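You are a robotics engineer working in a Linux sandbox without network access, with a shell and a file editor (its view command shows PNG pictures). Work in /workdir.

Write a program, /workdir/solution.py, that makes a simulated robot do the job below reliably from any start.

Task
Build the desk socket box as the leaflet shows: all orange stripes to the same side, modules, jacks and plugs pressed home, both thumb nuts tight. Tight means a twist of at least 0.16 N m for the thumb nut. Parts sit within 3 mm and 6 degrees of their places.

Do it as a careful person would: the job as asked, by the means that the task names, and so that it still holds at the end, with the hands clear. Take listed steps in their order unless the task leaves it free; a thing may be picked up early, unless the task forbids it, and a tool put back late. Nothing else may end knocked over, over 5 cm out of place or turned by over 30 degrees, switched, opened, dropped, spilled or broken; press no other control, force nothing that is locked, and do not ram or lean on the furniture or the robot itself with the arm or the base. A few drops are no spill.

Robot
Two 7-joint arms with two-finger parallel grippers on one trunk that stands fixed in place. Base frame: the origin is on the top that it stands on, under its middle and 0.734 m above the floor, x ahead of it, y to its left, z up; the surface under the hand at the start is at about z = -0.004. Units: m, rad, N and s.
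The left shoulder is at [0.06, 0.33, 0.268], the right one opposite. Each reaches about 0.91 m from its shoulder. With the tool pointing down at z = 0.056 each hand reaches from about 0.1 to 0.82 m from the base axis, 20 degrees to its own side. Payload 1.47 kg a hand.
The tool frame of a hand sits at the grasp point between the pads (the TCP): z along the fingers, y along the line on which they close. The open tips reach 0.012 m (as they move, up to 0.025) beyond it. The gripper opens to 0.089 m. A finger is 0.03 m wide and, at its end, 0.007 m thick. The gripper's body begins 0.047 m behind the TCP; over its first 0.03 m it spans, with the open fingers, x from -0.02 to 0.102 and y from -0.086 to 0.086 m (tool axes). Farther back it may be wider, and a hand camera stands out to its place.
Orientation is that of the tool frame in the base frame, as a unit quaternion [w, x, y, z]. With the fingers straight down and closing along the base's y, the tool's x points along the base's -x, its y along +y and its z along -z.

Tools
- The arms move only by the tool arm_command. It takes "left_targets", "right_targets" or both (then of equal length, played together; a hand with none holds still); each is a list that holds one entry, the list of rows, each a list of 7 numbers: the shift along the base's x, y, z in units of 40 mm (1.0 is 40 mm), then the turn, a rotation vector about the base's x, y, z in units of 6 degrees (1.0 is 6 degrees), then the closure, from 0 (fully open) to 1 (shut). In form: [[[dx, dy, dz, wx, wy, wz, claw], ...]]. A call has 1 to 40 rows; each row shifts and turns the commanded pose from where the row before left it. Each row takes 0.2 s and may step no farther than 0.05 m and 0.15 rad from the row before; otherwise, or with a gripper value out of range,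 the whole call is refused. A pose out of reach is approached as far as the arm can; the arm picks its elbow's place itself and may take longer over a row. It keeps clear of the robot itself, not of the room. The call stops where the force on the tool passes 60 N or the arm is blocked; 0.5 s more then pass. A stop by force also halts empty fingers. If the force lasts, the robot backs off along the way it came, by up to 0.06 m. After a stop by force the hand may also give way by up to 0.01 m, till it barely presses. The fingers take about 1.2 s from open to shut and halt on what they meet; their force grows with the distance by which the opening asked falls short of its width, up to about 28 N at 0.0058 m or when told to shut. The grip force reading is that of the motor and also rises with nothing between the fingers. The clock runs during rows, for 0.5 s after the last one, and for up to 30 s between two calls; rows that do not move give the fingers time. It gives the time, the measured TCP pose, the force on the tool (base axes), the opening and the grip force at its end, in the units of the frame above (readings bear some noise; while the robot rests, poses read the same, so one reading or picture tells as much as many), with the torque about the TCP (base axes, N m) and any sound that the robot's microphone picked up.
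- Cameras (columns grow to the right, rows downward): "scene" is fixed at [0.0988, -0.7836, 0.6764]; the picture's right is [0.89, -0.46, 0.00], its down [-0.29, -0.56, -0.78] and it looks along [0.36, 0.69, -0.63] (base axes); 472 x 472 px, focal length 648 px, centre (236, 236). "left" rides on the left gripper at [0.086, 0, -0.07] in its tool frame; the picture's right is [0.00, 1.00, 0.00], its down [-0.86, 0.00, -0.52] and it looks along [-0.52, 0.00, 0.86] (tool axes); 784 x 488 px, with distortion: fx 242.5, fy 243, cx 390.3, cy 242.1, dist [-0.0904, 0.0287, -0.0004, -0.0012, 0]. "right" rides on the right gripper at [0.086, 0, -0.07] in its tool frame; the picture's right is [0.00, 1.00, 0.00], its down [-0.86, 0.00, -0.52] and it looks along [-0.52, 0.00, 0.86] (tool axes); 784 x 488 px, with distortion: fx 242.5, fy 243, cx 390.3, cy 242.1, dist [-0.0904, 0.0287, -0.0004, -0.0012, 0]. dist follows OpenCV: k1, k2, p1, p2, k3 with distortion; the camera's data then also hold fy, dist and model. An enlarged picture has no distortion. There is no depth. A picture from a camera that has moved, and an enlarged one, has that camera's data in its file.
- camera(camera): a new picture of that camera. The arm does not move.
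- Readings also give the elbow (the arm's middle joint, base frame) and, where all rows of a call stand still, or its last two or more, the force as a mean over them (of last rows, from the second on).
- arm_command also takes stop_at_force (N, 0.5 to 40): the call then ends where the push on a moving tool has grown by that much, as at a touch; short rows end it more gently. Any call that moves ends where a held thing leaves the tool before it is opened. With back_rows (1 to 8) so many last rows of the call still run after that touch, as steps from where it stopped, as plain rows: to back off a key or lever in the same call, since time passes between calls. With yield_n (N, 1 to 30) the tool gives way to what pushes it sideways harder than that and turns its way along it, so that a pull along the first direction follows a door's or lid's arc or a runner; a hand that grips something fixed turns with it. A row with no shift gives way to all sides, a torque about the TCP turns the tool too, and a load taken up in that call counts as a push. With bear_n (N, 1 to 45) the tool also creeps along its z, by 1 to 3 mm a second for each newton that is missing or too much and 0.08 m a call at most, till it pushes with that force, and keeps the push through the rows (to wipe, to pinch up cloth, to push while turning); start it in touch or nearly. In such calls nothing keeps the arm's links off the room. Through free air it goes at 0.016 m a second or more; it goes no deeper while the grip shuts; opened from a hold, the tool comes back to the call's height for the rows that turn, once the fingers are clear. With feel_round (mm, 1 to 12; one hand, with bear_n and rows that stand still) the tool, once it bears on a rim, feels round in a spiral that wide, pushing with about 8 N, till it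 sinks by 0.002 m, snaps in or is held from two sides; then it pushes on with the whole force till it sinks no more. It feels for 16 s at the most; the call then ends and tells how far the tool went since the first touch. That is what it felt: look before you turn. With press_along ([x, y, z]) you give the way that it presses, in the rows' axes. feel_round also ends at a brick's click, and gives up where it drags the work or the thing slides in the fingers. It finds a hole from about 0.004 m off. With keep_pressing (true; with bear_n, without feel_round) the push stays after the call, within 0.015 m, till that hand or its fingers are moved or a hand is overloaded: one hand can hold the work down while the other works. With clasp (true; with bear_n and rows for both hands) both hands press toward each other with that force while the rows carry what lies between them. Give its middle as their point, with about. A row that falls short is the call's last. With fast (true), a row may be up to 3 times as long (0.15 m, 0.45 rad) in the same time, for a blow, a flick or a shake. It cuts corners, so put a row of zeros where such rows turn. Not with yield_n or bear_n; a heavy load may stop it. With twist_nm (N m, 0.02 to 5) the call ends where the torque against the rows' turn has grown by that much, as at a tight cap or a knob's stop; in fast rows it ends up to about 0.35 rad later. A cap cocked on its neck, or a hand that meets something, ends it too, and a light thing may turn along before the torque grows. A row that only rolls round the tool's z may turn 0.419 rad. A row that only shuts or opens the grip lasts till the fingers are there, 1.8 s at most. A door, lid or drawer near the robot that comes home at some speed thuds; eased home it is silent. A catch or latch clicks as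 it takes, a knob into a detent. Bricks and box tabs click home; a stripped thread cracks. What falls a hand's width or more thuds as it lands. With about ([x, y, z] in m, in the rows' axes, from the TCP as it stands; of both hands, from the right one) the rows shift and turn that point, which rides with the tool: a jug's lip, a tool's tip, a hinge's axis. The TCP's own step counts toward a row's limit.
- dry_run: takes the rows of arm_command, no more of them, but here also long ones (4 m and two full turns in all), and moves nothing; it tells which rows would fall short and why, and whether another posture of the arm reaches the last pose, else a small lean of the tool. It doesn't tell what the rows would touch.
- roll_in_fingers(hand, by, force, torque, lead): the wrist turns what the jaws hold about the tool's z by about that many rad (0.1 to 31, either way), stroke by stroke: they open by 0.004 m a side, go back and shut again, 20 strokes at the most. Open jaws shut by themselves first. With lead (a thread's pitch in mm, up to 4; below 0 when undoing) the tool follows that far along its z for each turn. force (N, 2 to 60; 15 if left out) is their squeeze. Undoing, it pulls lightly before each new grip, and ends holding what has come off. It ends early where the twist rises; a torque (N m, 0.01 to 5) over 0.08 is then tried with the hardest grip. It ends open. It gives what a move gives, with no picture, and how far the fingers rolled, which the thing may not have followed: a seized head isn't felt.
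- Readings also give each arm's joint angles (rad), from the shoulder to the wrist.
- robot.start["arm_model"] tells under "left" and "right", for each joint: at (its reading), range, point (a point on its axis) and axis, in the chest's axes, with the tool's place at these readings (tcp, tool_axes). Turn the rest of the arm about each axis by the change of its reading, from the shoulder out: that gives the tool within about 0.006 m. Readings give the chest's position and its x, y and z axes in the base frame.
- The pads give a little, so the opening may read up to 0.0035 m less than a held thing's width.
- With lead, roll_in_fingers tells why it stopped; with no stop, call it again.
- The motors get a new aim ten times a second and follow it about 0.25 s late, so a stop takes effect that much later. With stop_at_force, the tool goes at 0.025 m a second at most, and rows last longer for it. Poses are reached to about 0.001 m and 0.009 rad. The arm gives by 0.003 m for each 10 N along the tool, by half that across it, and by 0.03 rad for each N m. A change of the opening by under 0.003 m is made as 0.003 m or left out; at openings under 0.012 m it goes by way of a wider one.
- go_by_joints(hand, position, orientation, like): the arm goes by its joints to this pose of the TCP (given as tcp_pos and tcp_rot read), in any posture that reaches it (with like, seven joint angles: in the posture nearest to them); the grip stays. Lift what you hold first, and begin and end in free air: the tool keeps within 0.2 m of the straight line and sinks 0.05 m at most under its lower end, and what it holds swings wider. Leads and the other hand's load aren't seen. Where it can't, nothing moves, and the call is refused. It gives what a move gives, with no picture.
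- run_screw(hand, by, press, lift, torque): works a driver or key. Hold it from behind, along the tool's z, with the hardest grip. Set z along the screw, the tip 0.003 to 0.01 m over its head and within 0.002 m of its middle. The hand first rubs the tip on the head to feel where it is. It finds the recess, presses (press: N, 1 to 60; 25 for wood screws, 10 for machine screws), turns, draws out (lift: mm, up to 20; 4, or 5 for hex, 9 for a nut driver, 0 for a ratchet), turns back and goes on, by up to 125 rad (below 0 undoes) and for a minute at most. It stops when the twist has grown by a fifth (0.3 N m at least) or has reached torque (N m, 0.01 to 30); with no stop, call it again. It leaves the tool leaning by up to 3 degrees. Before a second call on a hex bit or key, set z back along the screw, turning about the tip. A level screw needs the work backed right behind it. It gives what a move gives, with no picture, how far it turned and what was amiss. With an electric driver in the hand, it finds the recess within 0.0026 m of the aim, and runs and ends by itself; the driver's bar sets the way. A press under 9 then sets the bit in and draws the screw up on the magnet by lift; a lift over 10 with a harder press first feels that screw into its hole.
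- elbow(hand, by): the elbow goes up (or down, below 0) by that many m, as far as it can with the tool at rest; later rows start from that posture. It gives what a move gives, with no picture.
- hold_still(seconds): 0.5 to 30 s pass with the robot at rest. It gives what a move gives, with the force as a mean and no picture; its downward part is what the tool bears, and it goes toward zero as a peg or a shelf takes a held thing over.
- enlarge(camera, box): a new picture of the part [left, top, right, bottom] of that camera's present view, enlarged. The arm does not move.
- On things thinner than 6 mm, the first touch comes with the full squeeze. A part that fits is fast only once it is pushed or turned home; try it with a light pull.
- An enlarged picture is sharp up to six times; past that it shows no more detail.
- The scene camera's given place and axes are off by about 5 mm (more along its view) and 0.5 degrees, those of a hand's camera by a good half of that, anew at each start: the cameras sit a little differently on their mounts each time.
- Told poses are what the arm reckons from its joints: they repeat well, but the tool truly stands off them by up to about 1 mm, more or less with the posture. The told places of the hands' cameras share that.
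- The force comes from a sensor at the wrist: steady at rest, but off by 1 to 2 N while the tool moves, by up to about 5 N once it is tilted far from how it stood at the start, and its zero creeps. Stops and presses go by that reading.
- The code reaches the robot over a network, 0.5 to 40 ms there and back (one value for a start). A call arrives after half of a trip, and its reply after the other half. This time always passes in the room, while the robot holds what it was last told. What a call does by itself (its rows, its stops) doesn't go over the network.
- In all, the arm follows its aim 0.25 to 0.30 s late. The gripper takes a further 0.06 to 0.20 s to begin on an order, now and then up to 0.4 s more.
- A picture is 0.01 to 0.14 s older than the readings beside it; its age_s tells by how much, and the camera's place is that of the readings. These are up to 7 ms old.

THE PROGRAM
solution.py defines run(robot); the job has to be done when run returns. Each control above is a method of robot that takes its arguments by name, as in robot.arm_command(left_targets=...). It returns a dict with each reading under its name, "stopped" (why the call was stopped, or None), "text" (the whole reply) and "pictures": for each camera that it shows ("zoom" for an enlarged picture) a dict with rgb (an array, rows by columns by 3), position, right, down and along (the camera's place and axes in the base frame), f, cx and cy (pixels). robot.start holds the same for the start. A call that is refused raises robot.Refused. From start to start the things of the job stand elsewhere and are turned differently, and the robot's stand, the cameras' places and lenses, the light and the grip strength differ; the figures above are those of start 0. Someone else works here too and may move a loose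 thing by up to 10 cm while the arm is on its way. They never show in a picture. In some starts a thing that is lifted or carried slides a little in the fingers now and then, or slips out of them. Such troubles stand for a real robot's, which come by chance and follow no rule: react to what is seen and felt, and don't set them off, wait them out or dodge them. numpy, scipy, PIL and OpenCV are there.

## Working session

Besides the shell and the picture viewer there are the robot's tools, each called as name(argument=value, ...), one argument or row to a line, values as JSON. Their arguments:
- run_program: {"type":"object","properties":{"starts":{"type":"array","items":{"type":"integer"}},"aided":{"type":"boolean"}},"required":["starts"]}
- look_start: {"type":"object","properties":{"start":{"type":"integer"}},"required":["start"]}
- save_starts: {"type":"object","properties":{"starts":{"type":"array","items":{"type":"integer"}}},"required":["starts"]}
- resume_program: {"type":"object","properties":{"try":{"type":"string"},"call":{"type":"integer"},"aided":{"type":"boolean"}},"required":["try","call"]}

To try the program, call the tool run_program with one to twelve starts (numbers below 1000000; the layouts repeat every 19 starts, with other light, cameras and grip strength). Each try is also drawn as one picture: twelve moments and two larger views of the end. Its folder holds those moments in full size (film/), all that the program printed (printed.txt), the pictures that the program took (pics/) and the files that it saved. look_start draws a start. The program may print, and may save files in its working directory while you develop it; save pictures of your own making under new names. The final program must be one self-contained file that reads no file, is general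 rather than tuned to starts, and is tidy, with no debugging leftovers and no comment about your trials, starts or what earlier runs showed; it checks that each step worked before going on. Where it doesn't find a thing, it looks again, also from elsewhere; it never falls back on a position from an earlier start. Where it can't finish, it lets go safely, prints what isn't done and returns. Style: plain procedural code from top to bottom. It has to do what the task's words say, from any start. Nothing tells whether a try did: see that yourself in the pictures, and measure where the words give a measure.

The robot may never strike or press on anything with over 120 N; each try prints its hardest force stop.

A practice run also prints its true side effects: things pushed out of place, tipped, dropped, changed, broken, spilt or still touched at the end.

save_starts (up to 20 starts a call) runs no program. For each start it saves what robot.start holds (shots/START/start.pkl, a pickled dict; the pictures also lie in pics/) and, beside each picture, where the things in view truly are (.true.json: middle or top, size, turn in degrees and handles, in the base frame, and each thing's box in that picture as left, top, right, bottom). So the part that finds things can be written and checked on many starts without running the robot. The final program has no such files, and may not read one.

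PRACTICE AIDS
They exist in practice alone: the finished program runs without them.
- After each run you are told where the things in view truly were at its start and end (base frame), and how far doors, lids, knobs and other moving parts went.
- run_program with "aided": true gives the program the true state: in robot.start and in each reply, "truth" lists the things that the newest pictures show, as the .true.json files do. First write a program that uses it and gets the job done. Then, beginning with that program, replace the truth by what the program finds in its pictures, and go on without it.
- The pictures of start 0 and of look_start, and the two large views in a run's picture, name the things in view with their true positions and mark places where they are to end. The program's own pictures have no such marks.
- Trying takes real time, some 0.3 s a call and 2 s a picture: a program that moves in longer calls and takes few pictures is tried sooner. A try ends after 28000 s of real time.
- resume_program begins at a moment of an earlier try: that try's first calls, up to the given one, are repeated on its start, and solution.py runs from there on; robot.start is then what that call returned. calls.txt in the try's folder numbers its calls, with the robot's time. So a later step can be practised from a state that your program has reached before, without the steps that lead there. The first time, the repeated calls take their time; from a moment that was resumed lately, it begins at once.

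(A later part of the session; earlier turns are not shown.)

```bash
cd /workdir; cat src/50_motion* src/55_look*
```

```text
# ---------------------------------------------------------------- moving

DOWN = np.diag([-1.0, 1.0, -1.0])
BERTH = 0.016  # how far a travelling arm keeps off things
CLUTTER = 0.055  # how high a thing may stand that has been moved unseen


class Setback(Exception):
    """A step didn't go as planned."""


def note(cell, reply):
    """Takes over the readings of a reply, and what was heard."""
    for arm in cell.arms:
        read = {key[len(arm.hand) + 1:]: np.array(value) for key, value in reply.items() if key.startswith(arm.hand + "_")}
        arm.tool = pose(Rotation.from_quat(np.roll(read["tcp_rot"], -1)).as_matrix(), read["tcp_pos"])
        arm.q, arm.force, arm.moment, arm.width = read["joint angles"], read["force"], read["moment"], float(read["gripper_width"])
    cell.heard += "".join(line for line in reply["text"].splitlines() if line.startswith("heard"))
    log(reply)  # dev
    for arm in cell.arms:
        if arm.held and arm.width < arm.grip_width - 6 * MM:
            part, arm.held = arm.held, None
            part.last_seen = arm.tool[:3, 3] * (1, 1, 0)
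            raise Setback("the %s slipped out of the fingers" % part.name)
    return reply


def rows_through(start, poses, opening, stride, swing=0.145):
    """Rows for straight lines through the poses, in steps of at most a stride and a swing."""
    rows = []
    for a, b in zip([start, *poses], poses):
        shift, spin = b[:3, 3] - a[:3, 3], turn_between(a, b)
        count = int(max(np.linalg.norm(shift) / stride, np.linalg.norm(spin) / swing)) + 1
        rows += [[*(shift / count / 0.04), *(spin / count / (6 * DEG)), claw_for(opening)]] * count
    return [[float(v) for v in row] for row in rows]


def claw_for(opening):
    return float(np.clip(1 - opening / WIDEST, 0, 1))


def command(cell, arm, rows, **options):
    for first in range(0, len(rows), 40):
        reply = note(cell, cell.robot.arm_command(**{arm.hand + "_targets": [rows[first:first + 40]]}, **options))
        if reply["stopped"]:
            break
    return reply


def stay(cell, arm, count, **options):
    return command(cell, arm, [[0.0] * 6 + [claw_for(arm.opening)]] * count, **options)


def nudge(cell, arm, shift, stride, **options):
    """Shifts the commanded pose, wherever a load has pushed the tool."""
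    return command(cell, arm, rows_through(pose(), [pose(place=shift)], arm.opening, stride), **options)


def set_opening(cell, arm, opening):
    if abs(opening - arm.opening) > 1e-4:
        arm.opening = opening
        stay(cell, arm, 1)


def glide(cell, arm, *poses, stride=0.045, **options):
    return command(cell, arm, rows_through(arm.tool, poses, arm.opening, stride), **options)


def off_by(a, b):
    """A distance between two poses, in which a radian counts as ten centimetres."""
    return np.linalg.norm(a[:3, 3] - b[:3, 3]) + 0.1 * np.linalg.norm(turn_between(a, b))


def line(a, b, count):
    """Poses on the straight way from a to b."""
    spin = turn_between(a, b)
    return np.array([pose(turn(spin * s) @ a[:3, :3], a[:3, 3] * (1 - s) + b[:3, 3] * s) for s in np.linspace(0, 1, count)])


def room_on(arm, tools, q, boxes, opening):
    """The least gap of the arm, the hand and its load at each of some poses."""
    gap = np.minimum(np.min([hand_gaps(tools, w, boxes) for w in {arm.width, opening}], 0), arm_gaps(arm, q, boxes))
    return np.minimum(gap, load_gaps(tools, arm.held.shape, arm.in_hand, boxes)) if arm.held else gap


def keeps_clear(arm, tools, q, boxes, opening):
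    """Whether the arm and its load stay off everything on a way; near its ends, as far off as they are there."""
    gap = room_on(arm, tools, q, boxes, opening)
    gone = 0.1 * np.cumsum([0] + [off_by(a, b) for a, b in zip(tools, tools[1:])])
    return (gap >= np.minimum(BERTH, np.minimum(gap[0] + gone, gap[-1] + gone[-1] - gone) - 2 * MM)).all()


def swings_clear(arm, a, b, boxes, opening):
    """Whether the joints can turn evenly from one posture to another, with the tool near the straight line."""
    q = np.linspace(a, b, int(np.abs(b - a).max() / 0.04) + 2)
    tools = tools_at(arm, q)
    stray = tools[:, :3, 3] - np.linspace(tools[0, :3, 3], tools[-1, :3, 3], len(q))
    return np.linalg.norm(stray, axis=1).max() < 0.17 and stray[:, 2].min() > -0.04 and keeps_clear(arm, tools, q, boxes, opening)


def lifts(arm, t, q, boxes, opening):
    """Poses straight over t that the arm gets to from there, and their joint angles."""
    tools = np.array([shifted(t, Z * height) for height in np.arange(0, 0.34, 0.015)])
    joints, slack = joints_for(arm, tools, q)
    gap = room_on(arm, tools, joints, boxes, opening)
    good = np.logical_and.accumulate((slack > min(0.03, max(slack[0] - 0.01, -0.5))) & (gap > min(0, gap[0] - 2 * MM)))
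    return tools[good], joints[good]


def way(cell, arm, target, q, boxes, opening, floor):
    """The quickest clear way to the target: straight up, across by the joints from stop to stop, straight down."""
    places = [arm.shoulder * (1, 1, 0) + turn(Z * -arm.side * bearing) @ (radius, 0, height)
              for bearing in np.arange(-1.2, 1.6, 0.45) for radius in (0.33, 0.45) for height in (0.2, 0.37)]
    vias = joints_for(arm, np.array([pose(DOWN, place) for place in places]))[0]
    vias[:, 6] = (arm.q[6] + q[6]) / 2
    ups, downs = lifts(arm, arm.tool, arm.q, boxes, opening), lifts(arm, target, q, boxes, opening)
    stops, joints = (np.concatenate(lists) for lists in zip(ups, (tools_at(arm, vias), vias), downs))
    good = room_on(arm, stops, joints, [floor], opening) > BERTH - 4 * MM
    good[len(ups[0]):][:len(vias)] = room_on(arm, tools_at(arm, vias), vias, boxes, opening) > BERTH
    times = np.zeros((len(stops) + 2,) * 2)
    times[:-2, :-2] = (1 + np.abs(joints[:, None] - joints).max(2) + 0.2 * cell.dice.random(len(stops))) * good * good[:, None]
    times[-2, :len(ups[0])] = 0.01 + 5 * (ups[0][:, 2, 3] - arm.tool[2, 3])
    times[len(stops) - len(downs[0]):-2, -1] = 0.01 + 5 * (downs[0][:, 2, 3] - target[2, 3])
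    checked = set()
    for _ in range(400):
        before, path = dijkstra(times, indices=len(stops), return_predecessors=True)[1], [len(stops) + 1]
        while path[0] >= 0:
            path.insert(0, before[path[0]])
        path = path[2:-1]
        if not path:
            break
        for a, b in zip(path, path[1:]):
            if (a, b) not in checked and not swings_clear(arm, joints[a], joints[b], boxes + [floor], opening):
                times[np.ix_(*[np.nonzero(np.linalg.norm(stops[:, :3, 3] - stops[i, :3, 3], axis=1) < 0.02)[0] for i in (a, b)])] = 0
                break
            checked.add((a, b))
        else:
            return stops[path], joints[path]
    arm.failed.append(target)
    raise Setback("found no clear way for the %s arm" % arm.hand)


def by_joints(cell, arm, target, q):
    """Goes to a posture by the joints; where the robot refuses that, by rows along the same way if those get there."""
    quaternion = np.roll(Rotation.from_matrix(target[:3, :3]).as_quat(), 1)
    try:
        return note(cell, cell.robot.go_by_joints(hand=arm.hand, position=target[:3, 3].tolist(), orientation=quaternion.tolist(), like=q.tolist()))
    except cell.robot.Refused:
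        rows = rows_through(arm.tool, [*tools_at(arm, np.linspace(arm.q, q, 8)[1:-1]), target], arm.opening, 0.045)
        trial = cell.robot.dry_run(**{arm.hand + "_targets": [rows[:40]]})
        log("refused", arm.hand, "from", arm.tool[:3, 3], arm.q, "to", target[:3, 3], q, traceback.format_exc().split("\n")[-2], trial["text"][-150:])  # dev
        return trial if "would fall short" in trial["text"] else command(cell, arm, rows)


def arrived(arm, reply, target, within=6 * MM):
    if reply["stopped"] or off_by(arm.tool, target) > within:
        arm.failed.append(target)
        raise Setback("the %s arm didn't arrive: %s" % (arm.hand, reply["stopped"]))


def travel(cell, arm, target, opening=None):
    """Takes the tool to a pose in free air, and then sets the opening of empty fingers."""
    q, slack = joints_for(arm, target[None])
    if slack[0] < 0:
        raise Setback("a pose is out of the %s arm's reach" % arm.hand)
    opening = arm.opening if opening is None else opening
    width, other = arm.width if arm.held else opening, other_of(cell, arm)
    boxes, floor = obstacles(cell) + arm_solids(other, other.q) + [desk_top(cell, 0)], desk_top(cell, CLUTTER)
    far = bool(np.linalg.norm(arm.tool[:2, 3] - target[:2, 3]) > 0.03)
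    straight = line(arm.tool, target, 16), np.linspace(arm.q, q[0], 16)
    if np.abs(q[0] - arm.q).max() > 0.5 or far and room_on(arm, *straight, [floor], width).min() < 0 or not keeps_clear(arm, *straight, boxes, width):
        stops, joints = way(cell, arm, target, q[0], boxes, width, floor)
        if stops[0][2, 3] > arm.tool[2, 3] + 4 * MM:
            arrived(arm, glide(cell, arm, stops[0]), stops[0])
        for stop, angles in zip(stops[1:], joints[1:]):
            arrived(arm, by_joints(cell, arm, stop, angles), stop)
        log("travel", arm.hand, len(stops), "level", stops[-1][2, 3], "planned", joints[-1], "off", np.abs(arm.q - joints[-1]).max())  # dev
    if off_by(arm.tool, target) > 1 * MM or opening != arm.opening:
        arm.opening = opening
        arrived(arm, glide(cell, arm, target), target)


# ---------------------------------------------------------------- the hand cameras

def enlarged(cell, arm, box):
    picture = cell.robot.enlarge(camera=arm.hand, box=[int(round(v)) for v in box])["pictures"]["zoom"]
    tool = camera_pose(picture) @ inverse(arm.told_camera)
    view = make_view(picture, tool @ arm.camera)
    view.update(arm=arm, tool=tool, width=arm.width)
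    keep(cell, arm, picture, view)  # dev
    return view


def view_of(cell, arm, points):
    """An enlarged picture that shows these points, as far as the camera sees them."""
    lens = arm.lens
    seen = apply(inverse(arm.tool @ arm.camera), points)
    seen[:, 2] = np.maximum(seen[:, 2], 0.5 * np.linalg.norm(seen[:, :2], axis=1))
    matrix = np.array([[lens["f"], 0, lens["cx"]], [0, lens["fy"], lens["cy"]], [0, 0, 1]], float)
    pixels = cv2.projectPoints(seen, np.zeros(3), np.zeros(3), matrix, np.array(lens["dist"], float))[0][:, 0]
    size = np.array(lens["rgb"].shape[1::-1])
    lo, hi = np.clip([pixels.min(0), pixels.max(0)], 0, size)
    half = size / 2 * np.clip(((hi - lo) / size).max(), 1 / 6, 0.75)
    middle = np.clip((lo + hi) / 2, half, size - half)
    return enlarged(cell, arm, [*(middle - half), *(middle + half)])


def finger_shape(opening):
    """The edges of the finger tips that a hand's own camera sees."""
    tip, dark, edges = tip_of(opening) / MM, contrast("black", "desk"), []
    for s in (-1, 1):
        y = s * opening / 2 / MM
        edges += [edge((-11, y - 0.1 * s, tip - 1.2), (11, y - 0.1 * s, tip - 1.2), -s * Y, Z, dark, 0, True),
                  edge((-14.1, y - 0.1 * s, tip - 4), (-14.1, y - 0.1 * s, tip - 34), -s * Y, -X, dark, 0, True),
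                  edge((16, y + 7 * s, tip - 5), (16, y + 7 * s, tip - 18), X, s * Y, dark, 0, True),
                  edge((15.1, y + 2.6 * s, tip - 1), (15.1, y + 6.2 * s, tip - 1), X, Z, dark, 0, True, 3)]
    return dict(edges=edge_table(edges), boxes=np.zeros((0, 2, 3)), spacing=2 * MM)


def calibrate(cell, arm):
    """Finds how the camera truly sits on the hand, from pictures of the fingers; the share of their edges found."""
    views, shapes = [], []
    for opening in (0.027, 0.058, 0.085):
        set_opening(cell, arm, opening)
        shapes.append(finger_shape(arm.width))
        tips = box_at((0, 0, tip_of(arm.width) - 0.017), (0.022, arm.width / 2 + 0.013, 0.023))
        views.append(view_of(cell, arm, apply(arm.tool, corners(*tips))))
        views[-1]["camera"] = arm.told_camera
    t, origin = np.eye(4), np.zeros(3)
    for span in ((5, 5, 5, 0, 0, 0), (2, 2, 2, 10, 10, 10)):
        t, _ = search_pose(views[1], shapes[1], t, origin, np.array(span) * MM, 2 * MM, 4000)
    t, share = polish_pose(views, shapes, t, origin, np.array([4, 4, 4, 8, 8, 8]) * MM, np.eye(4), 2 * MM, np.array([1, 0.7, 0.5, 0.3, 0.2]) * MM)
    arm.camera = inverse(t) @ arm.told_camera
    log("calibrated", arm.hand, t[:3, 3] / MM, turn_between(np.eye(4), t) / DEG, share)  # dev
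    return share


def new_cell(robot):
    start = robot.start
    cell = Record(robot=robot, arms=[new_arm(start, hand) for hand in ("left", "right")], desk=-0.004, heard="", reserved=[],
                  dice=np.random.default_rng(0), housing=new_thing("housing", 0.3 * MM),
                  leaflet=new_thing("leaflet", 9 * MM), stand=new_thing("stand", 2 * MM))
    cell.parts = [new_thing(name, 2.5 * MM) for step in STEPS for name, _ in step]
    cell.things = [cell.housing, cell.leaflet, cell.stand, *cell.parts]
    note(cell, start)
    for arm in cell.arms:
        arm.lens = start["pictures"][arm.hand]
        arm.camera = arm.told_camera = inverse(arm.tool) @ camera_pose(arm.lens)
    return cell


def strain(slack, gap):
    """What it costs to come near a joint's limit or an obstacle; without end beyond them."""
    cost = 3 * np.clip(1 - slack / 0.45, 0, None) ** 2 + 3 * np.clip(1 - gap / (8 * MM), 0, None) ** 2
    return np.where((slack > 0.06) & (gap > 0), cost, np.inf)


def misgiving(arm, tools):
    """What it costs to try poses like those at which the arm has failed."""
    apart = [np.linalg.norm(tools[:, :2, 3] - t[:2, 3], axis=1) / 0.06 + np.linalg.norm(tools[:, :3, :3] - t[:3, :3], axis=(1, 2)) / 0.4
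             for t in arm.failed]
    return sum(4 * np.exp(-distance ** 2) for distance in apart)


def effort(arm, q):
    return 0.15 * np.abs(q - arm.q).max(-1)


def vantages(cell, middle, distance, arms):
    """Arms and tool poses for a look at a point from above, the best first."""
    yaws, slants = np.arange(0, 360, 20) * DEG, np.array([(0, 13), (0, 30), (-25, 25), (-40, 30)]) * DEG
    axes = np.array([turn(Z * yaw) @ DOWN @ turn(Y * lean) for yaw in yaws for lean, _ in slants])
    lean, off = np.tile(slants, (len(yaws), 1)).T
    eyes = middle - distance * (np.cos(off)[:, None] * axes[:, :, 2] - np.sin(off)[:, None] * axes[:, :, 0])
    found = []
    for arm in arms:
        boxes = obstacles(cell) + parked_solids(other_of(cell, arm))
        tools = np.array([pose(r, eye - r @ arm.camera[:3, 3]) for r, eye in zip(axes, eyes)])
        q, slack = joints_for(arm, tools)
        gap = np.minimum(hand_gaps(tools, arm.width, boxes, 0.05), arm_gaps(arm, q, boxes)) - 0.03
        cost = strain(slack, gap) + effort(arm, q) + misgiving(arm, tools) + off - lean
        found += [(c, arm, tool) for c, tool in zip(cost, tools) if np.isfinite(c)]
    return [(arm, tool) for _, arm, tool in sorted(found, key=lambda f: f[0])]


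def park(cell, arm):
    """Takes an arm out of the other's way."""
    spots = parking_spots(arm)
    if np.linalg.norm(arm.tool[:3, 3] - spots[0, :3, 3]) > 0.02:
        q, slack = joints_for(arm, spots)
        travel(cell, arm, spots[np.argmin(strain(slack, 1) + effort(arm, q))])


def reach(cell, arm, target, opening=None):
    park(cell, other_of(cell, arm))
    travel(cell, arm, target, opening)


def go_and_look(cell, middle, distance):
    """Takes a camera over a point, by chance in one of the better ways, and gives its arm."""
    choices = vantages(cell, middle, distance, [arm for arm in cell.arms if not arm.held])[:6]
    for i in np.argsort(np.arange(len(choices)) + 6 * cell.dice.random(len(choices)))[:3]:
        try:
            reach(cell, *choices[i])
            return choices[i][0]
        except Setback as setback:
            log(setback)  # dev
            continue
    raise Setback("found no place to look from")
```

```bash
cd /workdir; cat src/60_find*
```

```text
# ---------------------------------------------------------------- finding things in a picture

HUES = dict(red=(359, 17), orange=(21, 13), wood=(33, 12), yellow=(45, 14), brass=(42, 14), green=(115, 45), blue=(222, 24), purple=(272, 26))
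WORK_AREA = np.array([(-0.04, -0.82), (0.76, 0.82)])
SURE = 0.5  # the least rating of a true sighting
RESTING = np.array([10 * MM, 10 * MM, 0.7 * MM, 0.7 * DEG, 0.7 * DEG, 20 * DEG])  # how free a pose on the desk is


def ramp(value, zero, one):
    return np.clip((value - zero) / (one - zero), 0, 1)


def screen_off(cell, view, *ignore):
    """Tells the view what may hide things in it."""
    arm = view["arm"]
    screens = [(view["tool"], box) for box in hand_screens(view["width"])]
    screens += [(t, box + np.array([[-1], [1]]) * 0.8 * margin * (margin > 0.02)) for t, box, margin in solids(cell, *ignore)]
    if arm.held and arm.held not in ignore:
        screens += [(view["tool"] @ arm.in_hand, box) for box in arm.held.shape["boxes"]]
    set_screens(view, screens)


def open_desk(cell, view):
    """At a quarter of the picture's size: where it shows nothing that is known."""
    rows, columns = view["levels"][2].shape[:2]
    points = onto_level(view, 4.0 * np.stack(np.meshgrid(np.arange(columns), np.arange(rows)), -1).reshape(-1, 2), cell.desk)
    inside = ((points[:, :2] > WORK_AREA[0]) & (points[:, :2] < WORK_AREA[1])).all(1) & (room_at(points, backdrop(cell)) > 0)
    return (inside & unscreened(view, points, 2 * MM)).reshape(rows, columns)


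def judge_paints(cell, view, *ignore):
    """Adds to the view, for each paint, how much each pixel looks like it, and what but the ignored may hide things."""
    screen_off(cell, view)
    small = view["levels"][2]
    plain = open_desk(cell, view) & (small.min(2) > 0.8 * small.max(2))
    hue, tint, light = cv2.split(cv2.cvtColor(view["levels"][0] / 255, cv2.COLOR_RGB2HSV))
    light = light * 255 / np.median(small.max(2)[plain] if plain.sum() > 300 else small.max(2))
    like = {paint: np.exp(-(((hue - at + 180) % 360 - 180) / width) ** 4) * ramp(tint, 0.14, 0.28) for paint, (at, width) in HUES.items()}
    like["desk"] = like["steel"] = like["pin"] = dull = ramp(tint, 0.36, 0.2)
    like["hole"] = ramp(light, 0.85, 0.55)
    like["black"] = like["hole"] * ramp(tint * light, 0.25, 0.15)
    like["white"] = dull * ramp(light, 0.95, 1.35)
    like["grey"] = dull * ramp(light, 0.35, 0.6) * ramp(light, 1.7, 1.35)
    like["print"] = ramp(cv2.dilate(cv2.morphologyEx(light, cv2.MORPH_BLACKHAT, np.ones((9, 9))) / (light + 0.5), np.ones((45, 45))), 0.06, 0.14)
    view["like"] = np.array([like[paint] for paint in PAINT], np.float32)
    screen_off(cell, view, *ignore)


def likeness(view, paints, pixels):
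    column, row = (np.minimum(np.maximum(pixels[..., i] + 0.5, 0), view["size"][i] - 1).astype(int) for i in (0, 1))
    return view["like"][paints, row, column]


def facing(view, points, normals):
    """How much of each bit of surface the camera sees; faces in the light count most."""
    return np.maximum((unit(view["camera"][:3, 3] - points) * normals).sum(-1), 0) * (0.6 + 0.4 * normals[..., 2])


def in_sight(view, shape, t):
    """The share of a shape's near side that is in the picture and unhidden, and how well its paints agree there."""
    skin = shape["skin"]
    points = apply(t, skin["points"])
    weight = skin["areas"] * facing(view, points, skin["normals"] @ t[:3, :3].T)
    weight *= ~hidden(points, view["camera"][:3, 3], t, shape["boxes"], -0.4 * MM)
    seen = weight * visible_points(view, shape, t, points)
    if not seen.any():
        return 0.0, 0.0
    area = np.bincount(skin["paints"], seen)
    agreed = np.bincount(skin["paints"], seen * likeness(view, skin["paints"], project(view, points)))
    return seen.sum() / weight.sum(), (agreed / np.sqrt(area + 1e-12)).sum() / np.sqrt(area).sum()


def rated_fit(view, shape, guess, span, trust=0.0):
    """A shape's fitted pose and its rating from 0 to 1, by its edges and, the less it is trusted to be there, its paints."""
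    t, share = fit_pose(view, shape, guess, span, np.maximum(RESTING, span))
    sight, agreement = in_sight(view, shape, t)
    return share * (trust + (1 - trust) * agreement) * min(1, sight / 0.7), t


def patches_of(view, paint):
    """The outlines of the patches of a paint, by a loose and by a strict measure."""
    masks = [(view["like"][list(PAINT).index(paint)] > least).astype(np.uint8) for least in (0.45, 0.95)]
    return [contour for mask in masks
            for contour in cv2.findContours(cv2.morphologyEx(mask, cv2.MORPH_CLOSE, np.ones((5, 5))), cv2.RETR_EXTERNAL, cv2.CHAIN_APPROX_SIMPLE)[0]]


def long_guesses(view, paint, z, reach, side):
    """Poses of a long thing whose edge at y = side, from -reach to reach, borders a patch of this paint; with that patch."""
    for contour in patches_of(view, paint):
        ring = onto_level(view, cv2.approxPolyDP(contour, 3, True)[:, 0].astype(float), z)
        for a, b in zip(ring, np.roll(ring, -1, 0)):
            if 0.08 < np.linalg.norm(b - a) < 2.2 * reach:
                along = unit(b - a)
                axes = np.column_stack([along, np.cross(Z, along), Z])
                on_line = (ring[np.abs((ring - a) @ axes[:, 1]) < 8 * MM] - a) @ along
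                for end, s in ((a + on_line.min() * along, -1), (a + on_line.max() * along, 1)):
                    if unscreened(view, end + s * 0.015 * along[None])[0]:
                        yield pose(axes, end - axes @ (s * reach, side, 0)), contour


def covered(view, shape, t, contour):
    """The share of a patch of the picture that a shape would cover."""
    patch = cv2.drawContours(np.zeros(view["size"][::-1], np.uint8), [contour], 0, 1, -1)
    pixels = np.argwhere(patch)[::1 + int(patch.sum()) // 500, ::-1].astype(float)
    return hidden(onto_level(view, pixels, t[2, 3] - 0.01), view["camera"][:3, 3], t, shape["boxes"], 3 * MM).mean()


def find_long(cell, view, thing):
    """Looks for the housing, the stand or the leaflet, which faces the robot from behind the work."""
    paint, height, reach, side, lean = dict(housing=("orange", DECK * MM, 0.145, -0.029, 0), stand=("wood", 0.027, 0.095, -0.025, 0),
                                            leaflet=("white", 0.002, 0.211, 0, LEAFLET_LEAN))[thing.name]
    screen_off(cell, view, thing)
    lift = 1 * MM if cell.housing.rating == 1 else 12 * MM
    span, sigma = (10 * MM, 10 * MM, lift, 0, 0, 2.5 * DEG), (0.02, 0.02, lift, 0.003, 0.003, 0.1)
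    best = 0.0, None
    for guess, contour in long_guesses(view, paint, cell.desk + height, reach, side):
        guess = shifted(guess, -Z * height) @ pose(turn(-X * lean))
        if in_sight(view, thing.shape, guess)[1] > 0.4 and (not lean or guess[1, 0] < -0.8 and guess[0, 3] > 0.38):
            t, share = fit_pose(view, thing.shape, guess, span, sigma)
            sight, agreement = in_sight(view, thing.shape, t)
            rating = share * agreement * min(1, sight / 0.4) * (agreement if lean else covered(view, thing.shape, t, contour))
            best = max(best, (rating, t), key=lambda found: found[0])
    log("  long", thing.name, best[0])  # dev
    if best[0] > max(0.4, thing.rating):
        thing.rating, thing.pose = best


def spots_of(cell, view, free, paint):
    """Places on the desk where the unexplained part of the picture shows a blob of this paint."""
    like = cv2.resize(view["like"][list(PAINT).index(paint)], free.shape[::-1], interpolation=cv2.INTER_AREA) * free
    middle = onto_level(view, view["size"][None] / 2, cell.desk)
    scale = view["f"] / 4 / apply(inverse(view["camera"]), middle)[0, 2]
    if paint in ("black", "white"):
        like -= cv2.morphologyEx(like, cv2.MORPH_OPEN, np.ones((2 * int(scale * 0.04) + 1,) * 2))
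    blurred = cv2.GaussianBlur(like, (0, 0), scale * dict(black=7, white=7, orange=2).get(paint, 4) * MM)
    size = 2 * int(scale * 0.012) + 3
    rows, columns = np.nonzero((blurred == cv2.dilate(blurred, np.ones((size, size)))) & (blurred > 0.4))
    order = np.argsort(-blurred[rows, columns])[:12]
    return 4.0 * np.column_stack([columns, rows])[order]


def rough_poses(cell, view, shape, rests, pixel):
    """The few resting poses near a pixel in which a shape's paints fit the picture best."""
    skin, found = shape["sketch"], []
    spins = np.array([pose(turn(Z * yaw)) for yaw in np.arange(0, 360, 15) * DEG])
    span = 0.55 * (shape["hi"] - shape["lo"]).max()
    steps = grid((-span, -span, 0), (span, span, 0), span / 5.5)
    for rest in rests:
        height = apply(rest, shape["middle"])[2]
        spot = onto_level(view, pixel[None], cell.desk + height)[0]
        poses = spins @ rest
        poses[:, :3, 3] = spot - poses[:, :3, :3] @ shape["middle"]
        points = spread_over(poses, skin["points"])
        weight = skin["areas"] * facing(view, points, np.einsum("nij,bj->nbi", poses[:, :3, :3], skin["normals"]))
        used = weight.any(0)
        moves = project(view, spot + steps) - project(view, spot)
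        like = likeness(view, skin["paints"][used], project(view, points[:, used])[:, None] + moves[None, :, None])
        scores = np.einsum("nsb,nb->ns", like - 0.5, weight[:, used])
        best, step = scores.max(1), scores.argmax(1)
        peaks = (best >= np.roll(best, 1)) & (best > np.roll(best, -1)) | (best == best.max())
        found += [(best[n], shifted(poses[n], steps[step[n]])) for n in np.nonzero(peaks & (best > 0.15 * weight.sum(1)))[0]]
    found.sort(key=lambda guess: -guess[0])
    return [t for score, t in found if score > 0.8 * found[0][0]][:4]


def centre_of(thing):
    return apply(thing.pose, thing.shape["middle"])


def settled(cell, shape, t):
    """Pose t, laid squarely on the desk if it nearly lies so."""
    down = max((t[:3, :3] @ rest[2, :3] for rest in shape["rests"]), key=lambda up: up[2])
    laid = nudged(t, np.r_[0, 0, 0, np.cross(down, Z)], apply(t, shape["middle"]))
    gap = bottom_of(shape, laid) - cell.desk
    return shifted(laid, -Z * gap) if down[2] > np.cos(5 * DEG) and abs(gap) < 5 * MM else t


def lies_as_usual(name, t):
    return abs(t[2, :3] @ KINDS[name].lies) > 0.9 and t[2, 2] > -0.9


def spun(shape, t, quarters):
    """Pose t, turned by quarter turns about the shape's most upright axis."""
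    axis = t[:3, np.argmax(np.abs(t[2, :3]))]
    return nudged(t, np.r_[0, 0, 0, axis * quarters * np.pi / 2], apply(t, shape["boxes"][0].mean(0)))


def best_turned(view, names, t, span, trust=0.0):
    """The best rated of these kinds of part, at pose t or quarter turns from it: rating, name and pose."""
    best = 0.0, names[0], t
    for _ in range(2):
        start = best[2]
        for name, quarters in itertools.product(names, range(4)):
            rating, fitted = rated_fit(view, SHAPES[name], spun(SHAPES[name], start, quarters), span, trust)
            if rating > best[0] * 1.03:
                best = rating, name, fitted
        if off_by(best[2], start) < 0.05:
            break
    return best


def sunk(shape, t, boxes):
    """The share of a shape's bulk that lies inside the boxes."""
    bulk = np.vstack([grid(*box, 1.5 * shape["spacing"]) for box in shape["boxes"]])
    return (room_at(apply(t, bulk), boxes) < -2.5 * MM).mean()


def identify(cell, view, pixel, paint):
    """What lies on the desk at a pixel of this paint: rating, name and pose."""
    best, taken = (0.0, None, None), obstacles(cell)
    names = [name for name, kind in KINDS.items() if paint in kind.paints]
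    for usual in (True, False):
        for name in names:
            shape = SHAPES[name]
            for guess in rough_poses(cell, view, shape, [t for t in shape["rests"] if lies_as_usual(name, t) == usual], pixel):
                if sunk(shape, guess, taken) < 0.3:
                    rating, t = rated_fit(view, shape, guess, (5 * MM, 5 * MM, 0, 0, 0, 10 * DEG))
                    best = max(best, (rating * (1 if usual else 0.85) * (sunk(shape, t, taken) < 0.1), name, t), key=lambda guess: guess[0])
        if best[0] > SURE + 0.1:
            break
    if best[0] > SURE - 0.15:
        rating, name, t = best_turned(view, best[1:2], best[2], (3 * MM, 3 * MM, 0, 0, 0, 4 * DEG))
        best = max(best, (rating * (1 if lies_as_usual(name, t) else 0.85), name, t), key=lambda guess: guess[0])
    return best


def lose(part):
    part.last_seen, part.pose, part.rating, part.seated = centre_of(part), None, 0.0, False


def find_parts(cell, view):
    """Checks the loose parts that should be in the view, and puts a name to whatever else lies there."""
    loose, seen = [part for part in cell.parts if not part.seated and part is not view["arm"].held], []
    doubtful = []
    for part in loose:
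        guesses = [settled(cell, part.shape, part.pose)] if part.pose is not None else []
        if part.name == "stick light" and not guesses and cell.stand.pose is not None:
            guesses = [cell.stand.pose @ pose(place=(x, 0, 0.015)) for x in (-0.07, 0.07)]
        for guess in guesses:
            screen_off(cell, view, part)
            if in_sight(view, part.shape, guess)[0] > 0.7:
                rating, t = rated_fit(view, part.shape, guess, (5 * MM, 5 * MM, 0, 0, 0, 8 * DEG), 0.4 * (len(guesses) == 1))
                log("  check", part.name, rating)  # dev
                if rating > SURE:
                    part.pose, part.rating = t, rating
                    seen.append(part)
                elif len(guesses) == 1:
                    doubtful += [(part, guess)] * bool(rating > 0.6 * SURE)
                    lose(part)
    for paint in ("blue", "white", "red", "green", "purple", "yellow", "orange", "black"):
        screen_off(cell, view)
        for pixel in spots_of(cell, view, open_desk(cell, view), paint):
            screen_off(cell, view)
            waiting = [part for part in loose if paint in KINDS[part.name].paints and part not in seen]
            if waiting and unscreened(view, onto_level(view, pixel[None], cell.desk + 3 * MM))[0]:
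                rating, name, t = identify(cell, view, pixel, paint)
                log("  blob", paint, pixel, name, rating)  # dev
                part = min((part for part in waiting if part.name == name), key=lambda part: part.rating, default=None)
                if part and rating > np.clip(part.rating, SURE, 0.7):
                    part.pose, part.rating = t, rating
                    seen.append(part)
    for part, guess in doubtful:
        if part.pose is None and sunk(part.shape, guess, solids(cell, cell.stand)) < 0.1:
            part.pose = guess


def take_in(cell, view):
    """Learns what it can from a picture of the desk."""
    judge_paints(cell, view)
    for thing in (cell.housing, cell.stand):
        if thing.rating < 0.6:
            find_long(cell, view, thing)
            if thing is cell.housing and thing.pose is not None:
                cell.desk = thing.pose[2, 3]
    if cell.housing.rating == 1:
        find_parts(cell, view)


def find_leaflet(cell):
    """Looks ahead from well back, where the leaflet can't be in the way, till two pictures agree on its place."""
    leaflet, found = new_thing("leaflet", 0), []
    for y in (-0.05, 0.1, -0.2, 0.2, -0.3, 0.0):
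        arm = go_and_look(cell, np.array([0.52, found[-1][1, 3] if leaflet.rating else y, 0.05]), 0.48)
        view = view_of(cell, arm, corners((0.42, -0.6, 0), (0.6, 0.6, 0.1)))
        judge_paints(cell, view)
        leaflet.rating = 0.0
        find_long(cell, view, leaflet)
        take_in(cell, view)
        if leaflet.rating and any(off_by(t, leaflet.pose) < 0.02 for t in found):
            cell.leaflet.pose = leaflet.pose
            return
        found += [leaflet.pose] * bool(leaflet.rating)
    raise Setback("can't find the leaflet")


def search(cell, wanted, looks):
    """Looks over the desk, where they most likely are, till the wanted things are found."""
    spots = grid((0.04, -0.75, 0), (0.72, 0.75, 0), 0.03) + Z * (cell.desk + 0.015)
    usual = np.exp(-(((spots[:, :2] - (0.34, -0.05)) / (0.3, 0.55)) ** 2).sum(1))
    apart = np.linalg.norm(spots[:, None] - spots, axis=2)
    unseen = np.ones(len(spots))
    for _ in range(looks):
        missing = [thing for thing in wanted if thing.pose is None]
        if not missing:
            return
        chance = usual + sum(20 * np.exp(-((spots - thing.last_seen) ** 2).sum(1) / 0.1 ** 2) for thing in missing if thing.last_seen is not None)
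        chance *= room_at(spots, obstacles(cell, *cell.parts)) > 0.01
        best = np.argmax(np.exp(-(apart / 0.15) ** 4) @ (chance * unseen))
        unseen[apart[best] < 0.15] *= 0.5
        log("search", [thing.name for thing in missing], spots[best])  # dev
        try:
            arm = go_and_look(cell, spots[best], 0.36)
        except Setback:
            continue
        view = view_of(cell, arm, spots[apart[best] < 0.2])
        take_in(cell, view)
        screen_off(cell, view, *cell.parts)
        for step in corners((-0.02, -0.02, 0), (0.02, 0.02, 0))[::2]:
            unseen[unscreened(view, spots + step)] *= 0.55


def seated_parts(cell):
    return [part for part in cell.parts if part.seated]


def move_housing(cell, t):
    cell.housing.pose = level(t)
    for part in seated_parts(cell):
        part.pose = cell.housing.pose @ part.seat


def assembly(cell, *ignore):
    """The shape of the housing with all that sits in it."""
    shapes = [(cell.housing.shape, np.eye(4))] + [(part.shape, part.seat) for part in seated_parts(cell) if part not in ignore]
    tables = [dict(shape["edges"], **{end: apply(t, shape["edges"][end]) for end in ("a", "b")},
                   **{side: shape["edges"][side] @ t[:3, :3].T for side in ("n1", "n2")}) for shape, t in shapes]
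    boxes = np.vstack([np.sort(apply(t, shape["boxes"]), 1) for shape, t in shapes])
    return dict(cell.housing.shape, boxes=boxes, spacing=5 * MM, edges={key: np.concatenate([table[key] for table in tables]) for key in tables[0]})


def measure_housing(cell):
    """Fixes the housing's pose, and with it the desk's height, once two pictures of all of it agree."""
    housing, before = cell.housing, None
    span, sigma = (8 * MM, 8 * MM, 3 * MM, 0, 0, 2 * DEG), (0.02, 0.02, 0.01, 0.003, 0.003, 0.1)
    for _ in range(4):
        arm = go_and_look(cell, apply(housing.pose, Z * 0.04), 0.3)
        view = view_of(cell, arm, apply(housing.pose, hull_points(housing.shape) * (1.3, 1, 1)))
        screen_off(cell, view, housing, *seated_parts(cell))
        shape = assembly(cell)
        t, share = max((fit_pose(view, shape, housing.pose @ pose(place=X * 0.012 * i), span, sigma) for i in range(-10, 11)), key=lambda fit: fit[1])
        log("housing", t[:3, 3] / MM, turn_between(np.eye(4), t) / DEG, share)  # dev
        if share > 0.6 and before is not None and off_by(t, before) < 4 * MM:
            move_housing(cell, line(t, before, 3)[1])
            cell.desk, housing.rating = housing.pose[2, 3], 1.0
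            return take_in(cell, view)
        if share > 0.5:
            before = t
            move_housing(cell, t)
    lose(housing)
    raise Setback("the housing isn't where it seemed to be")
```

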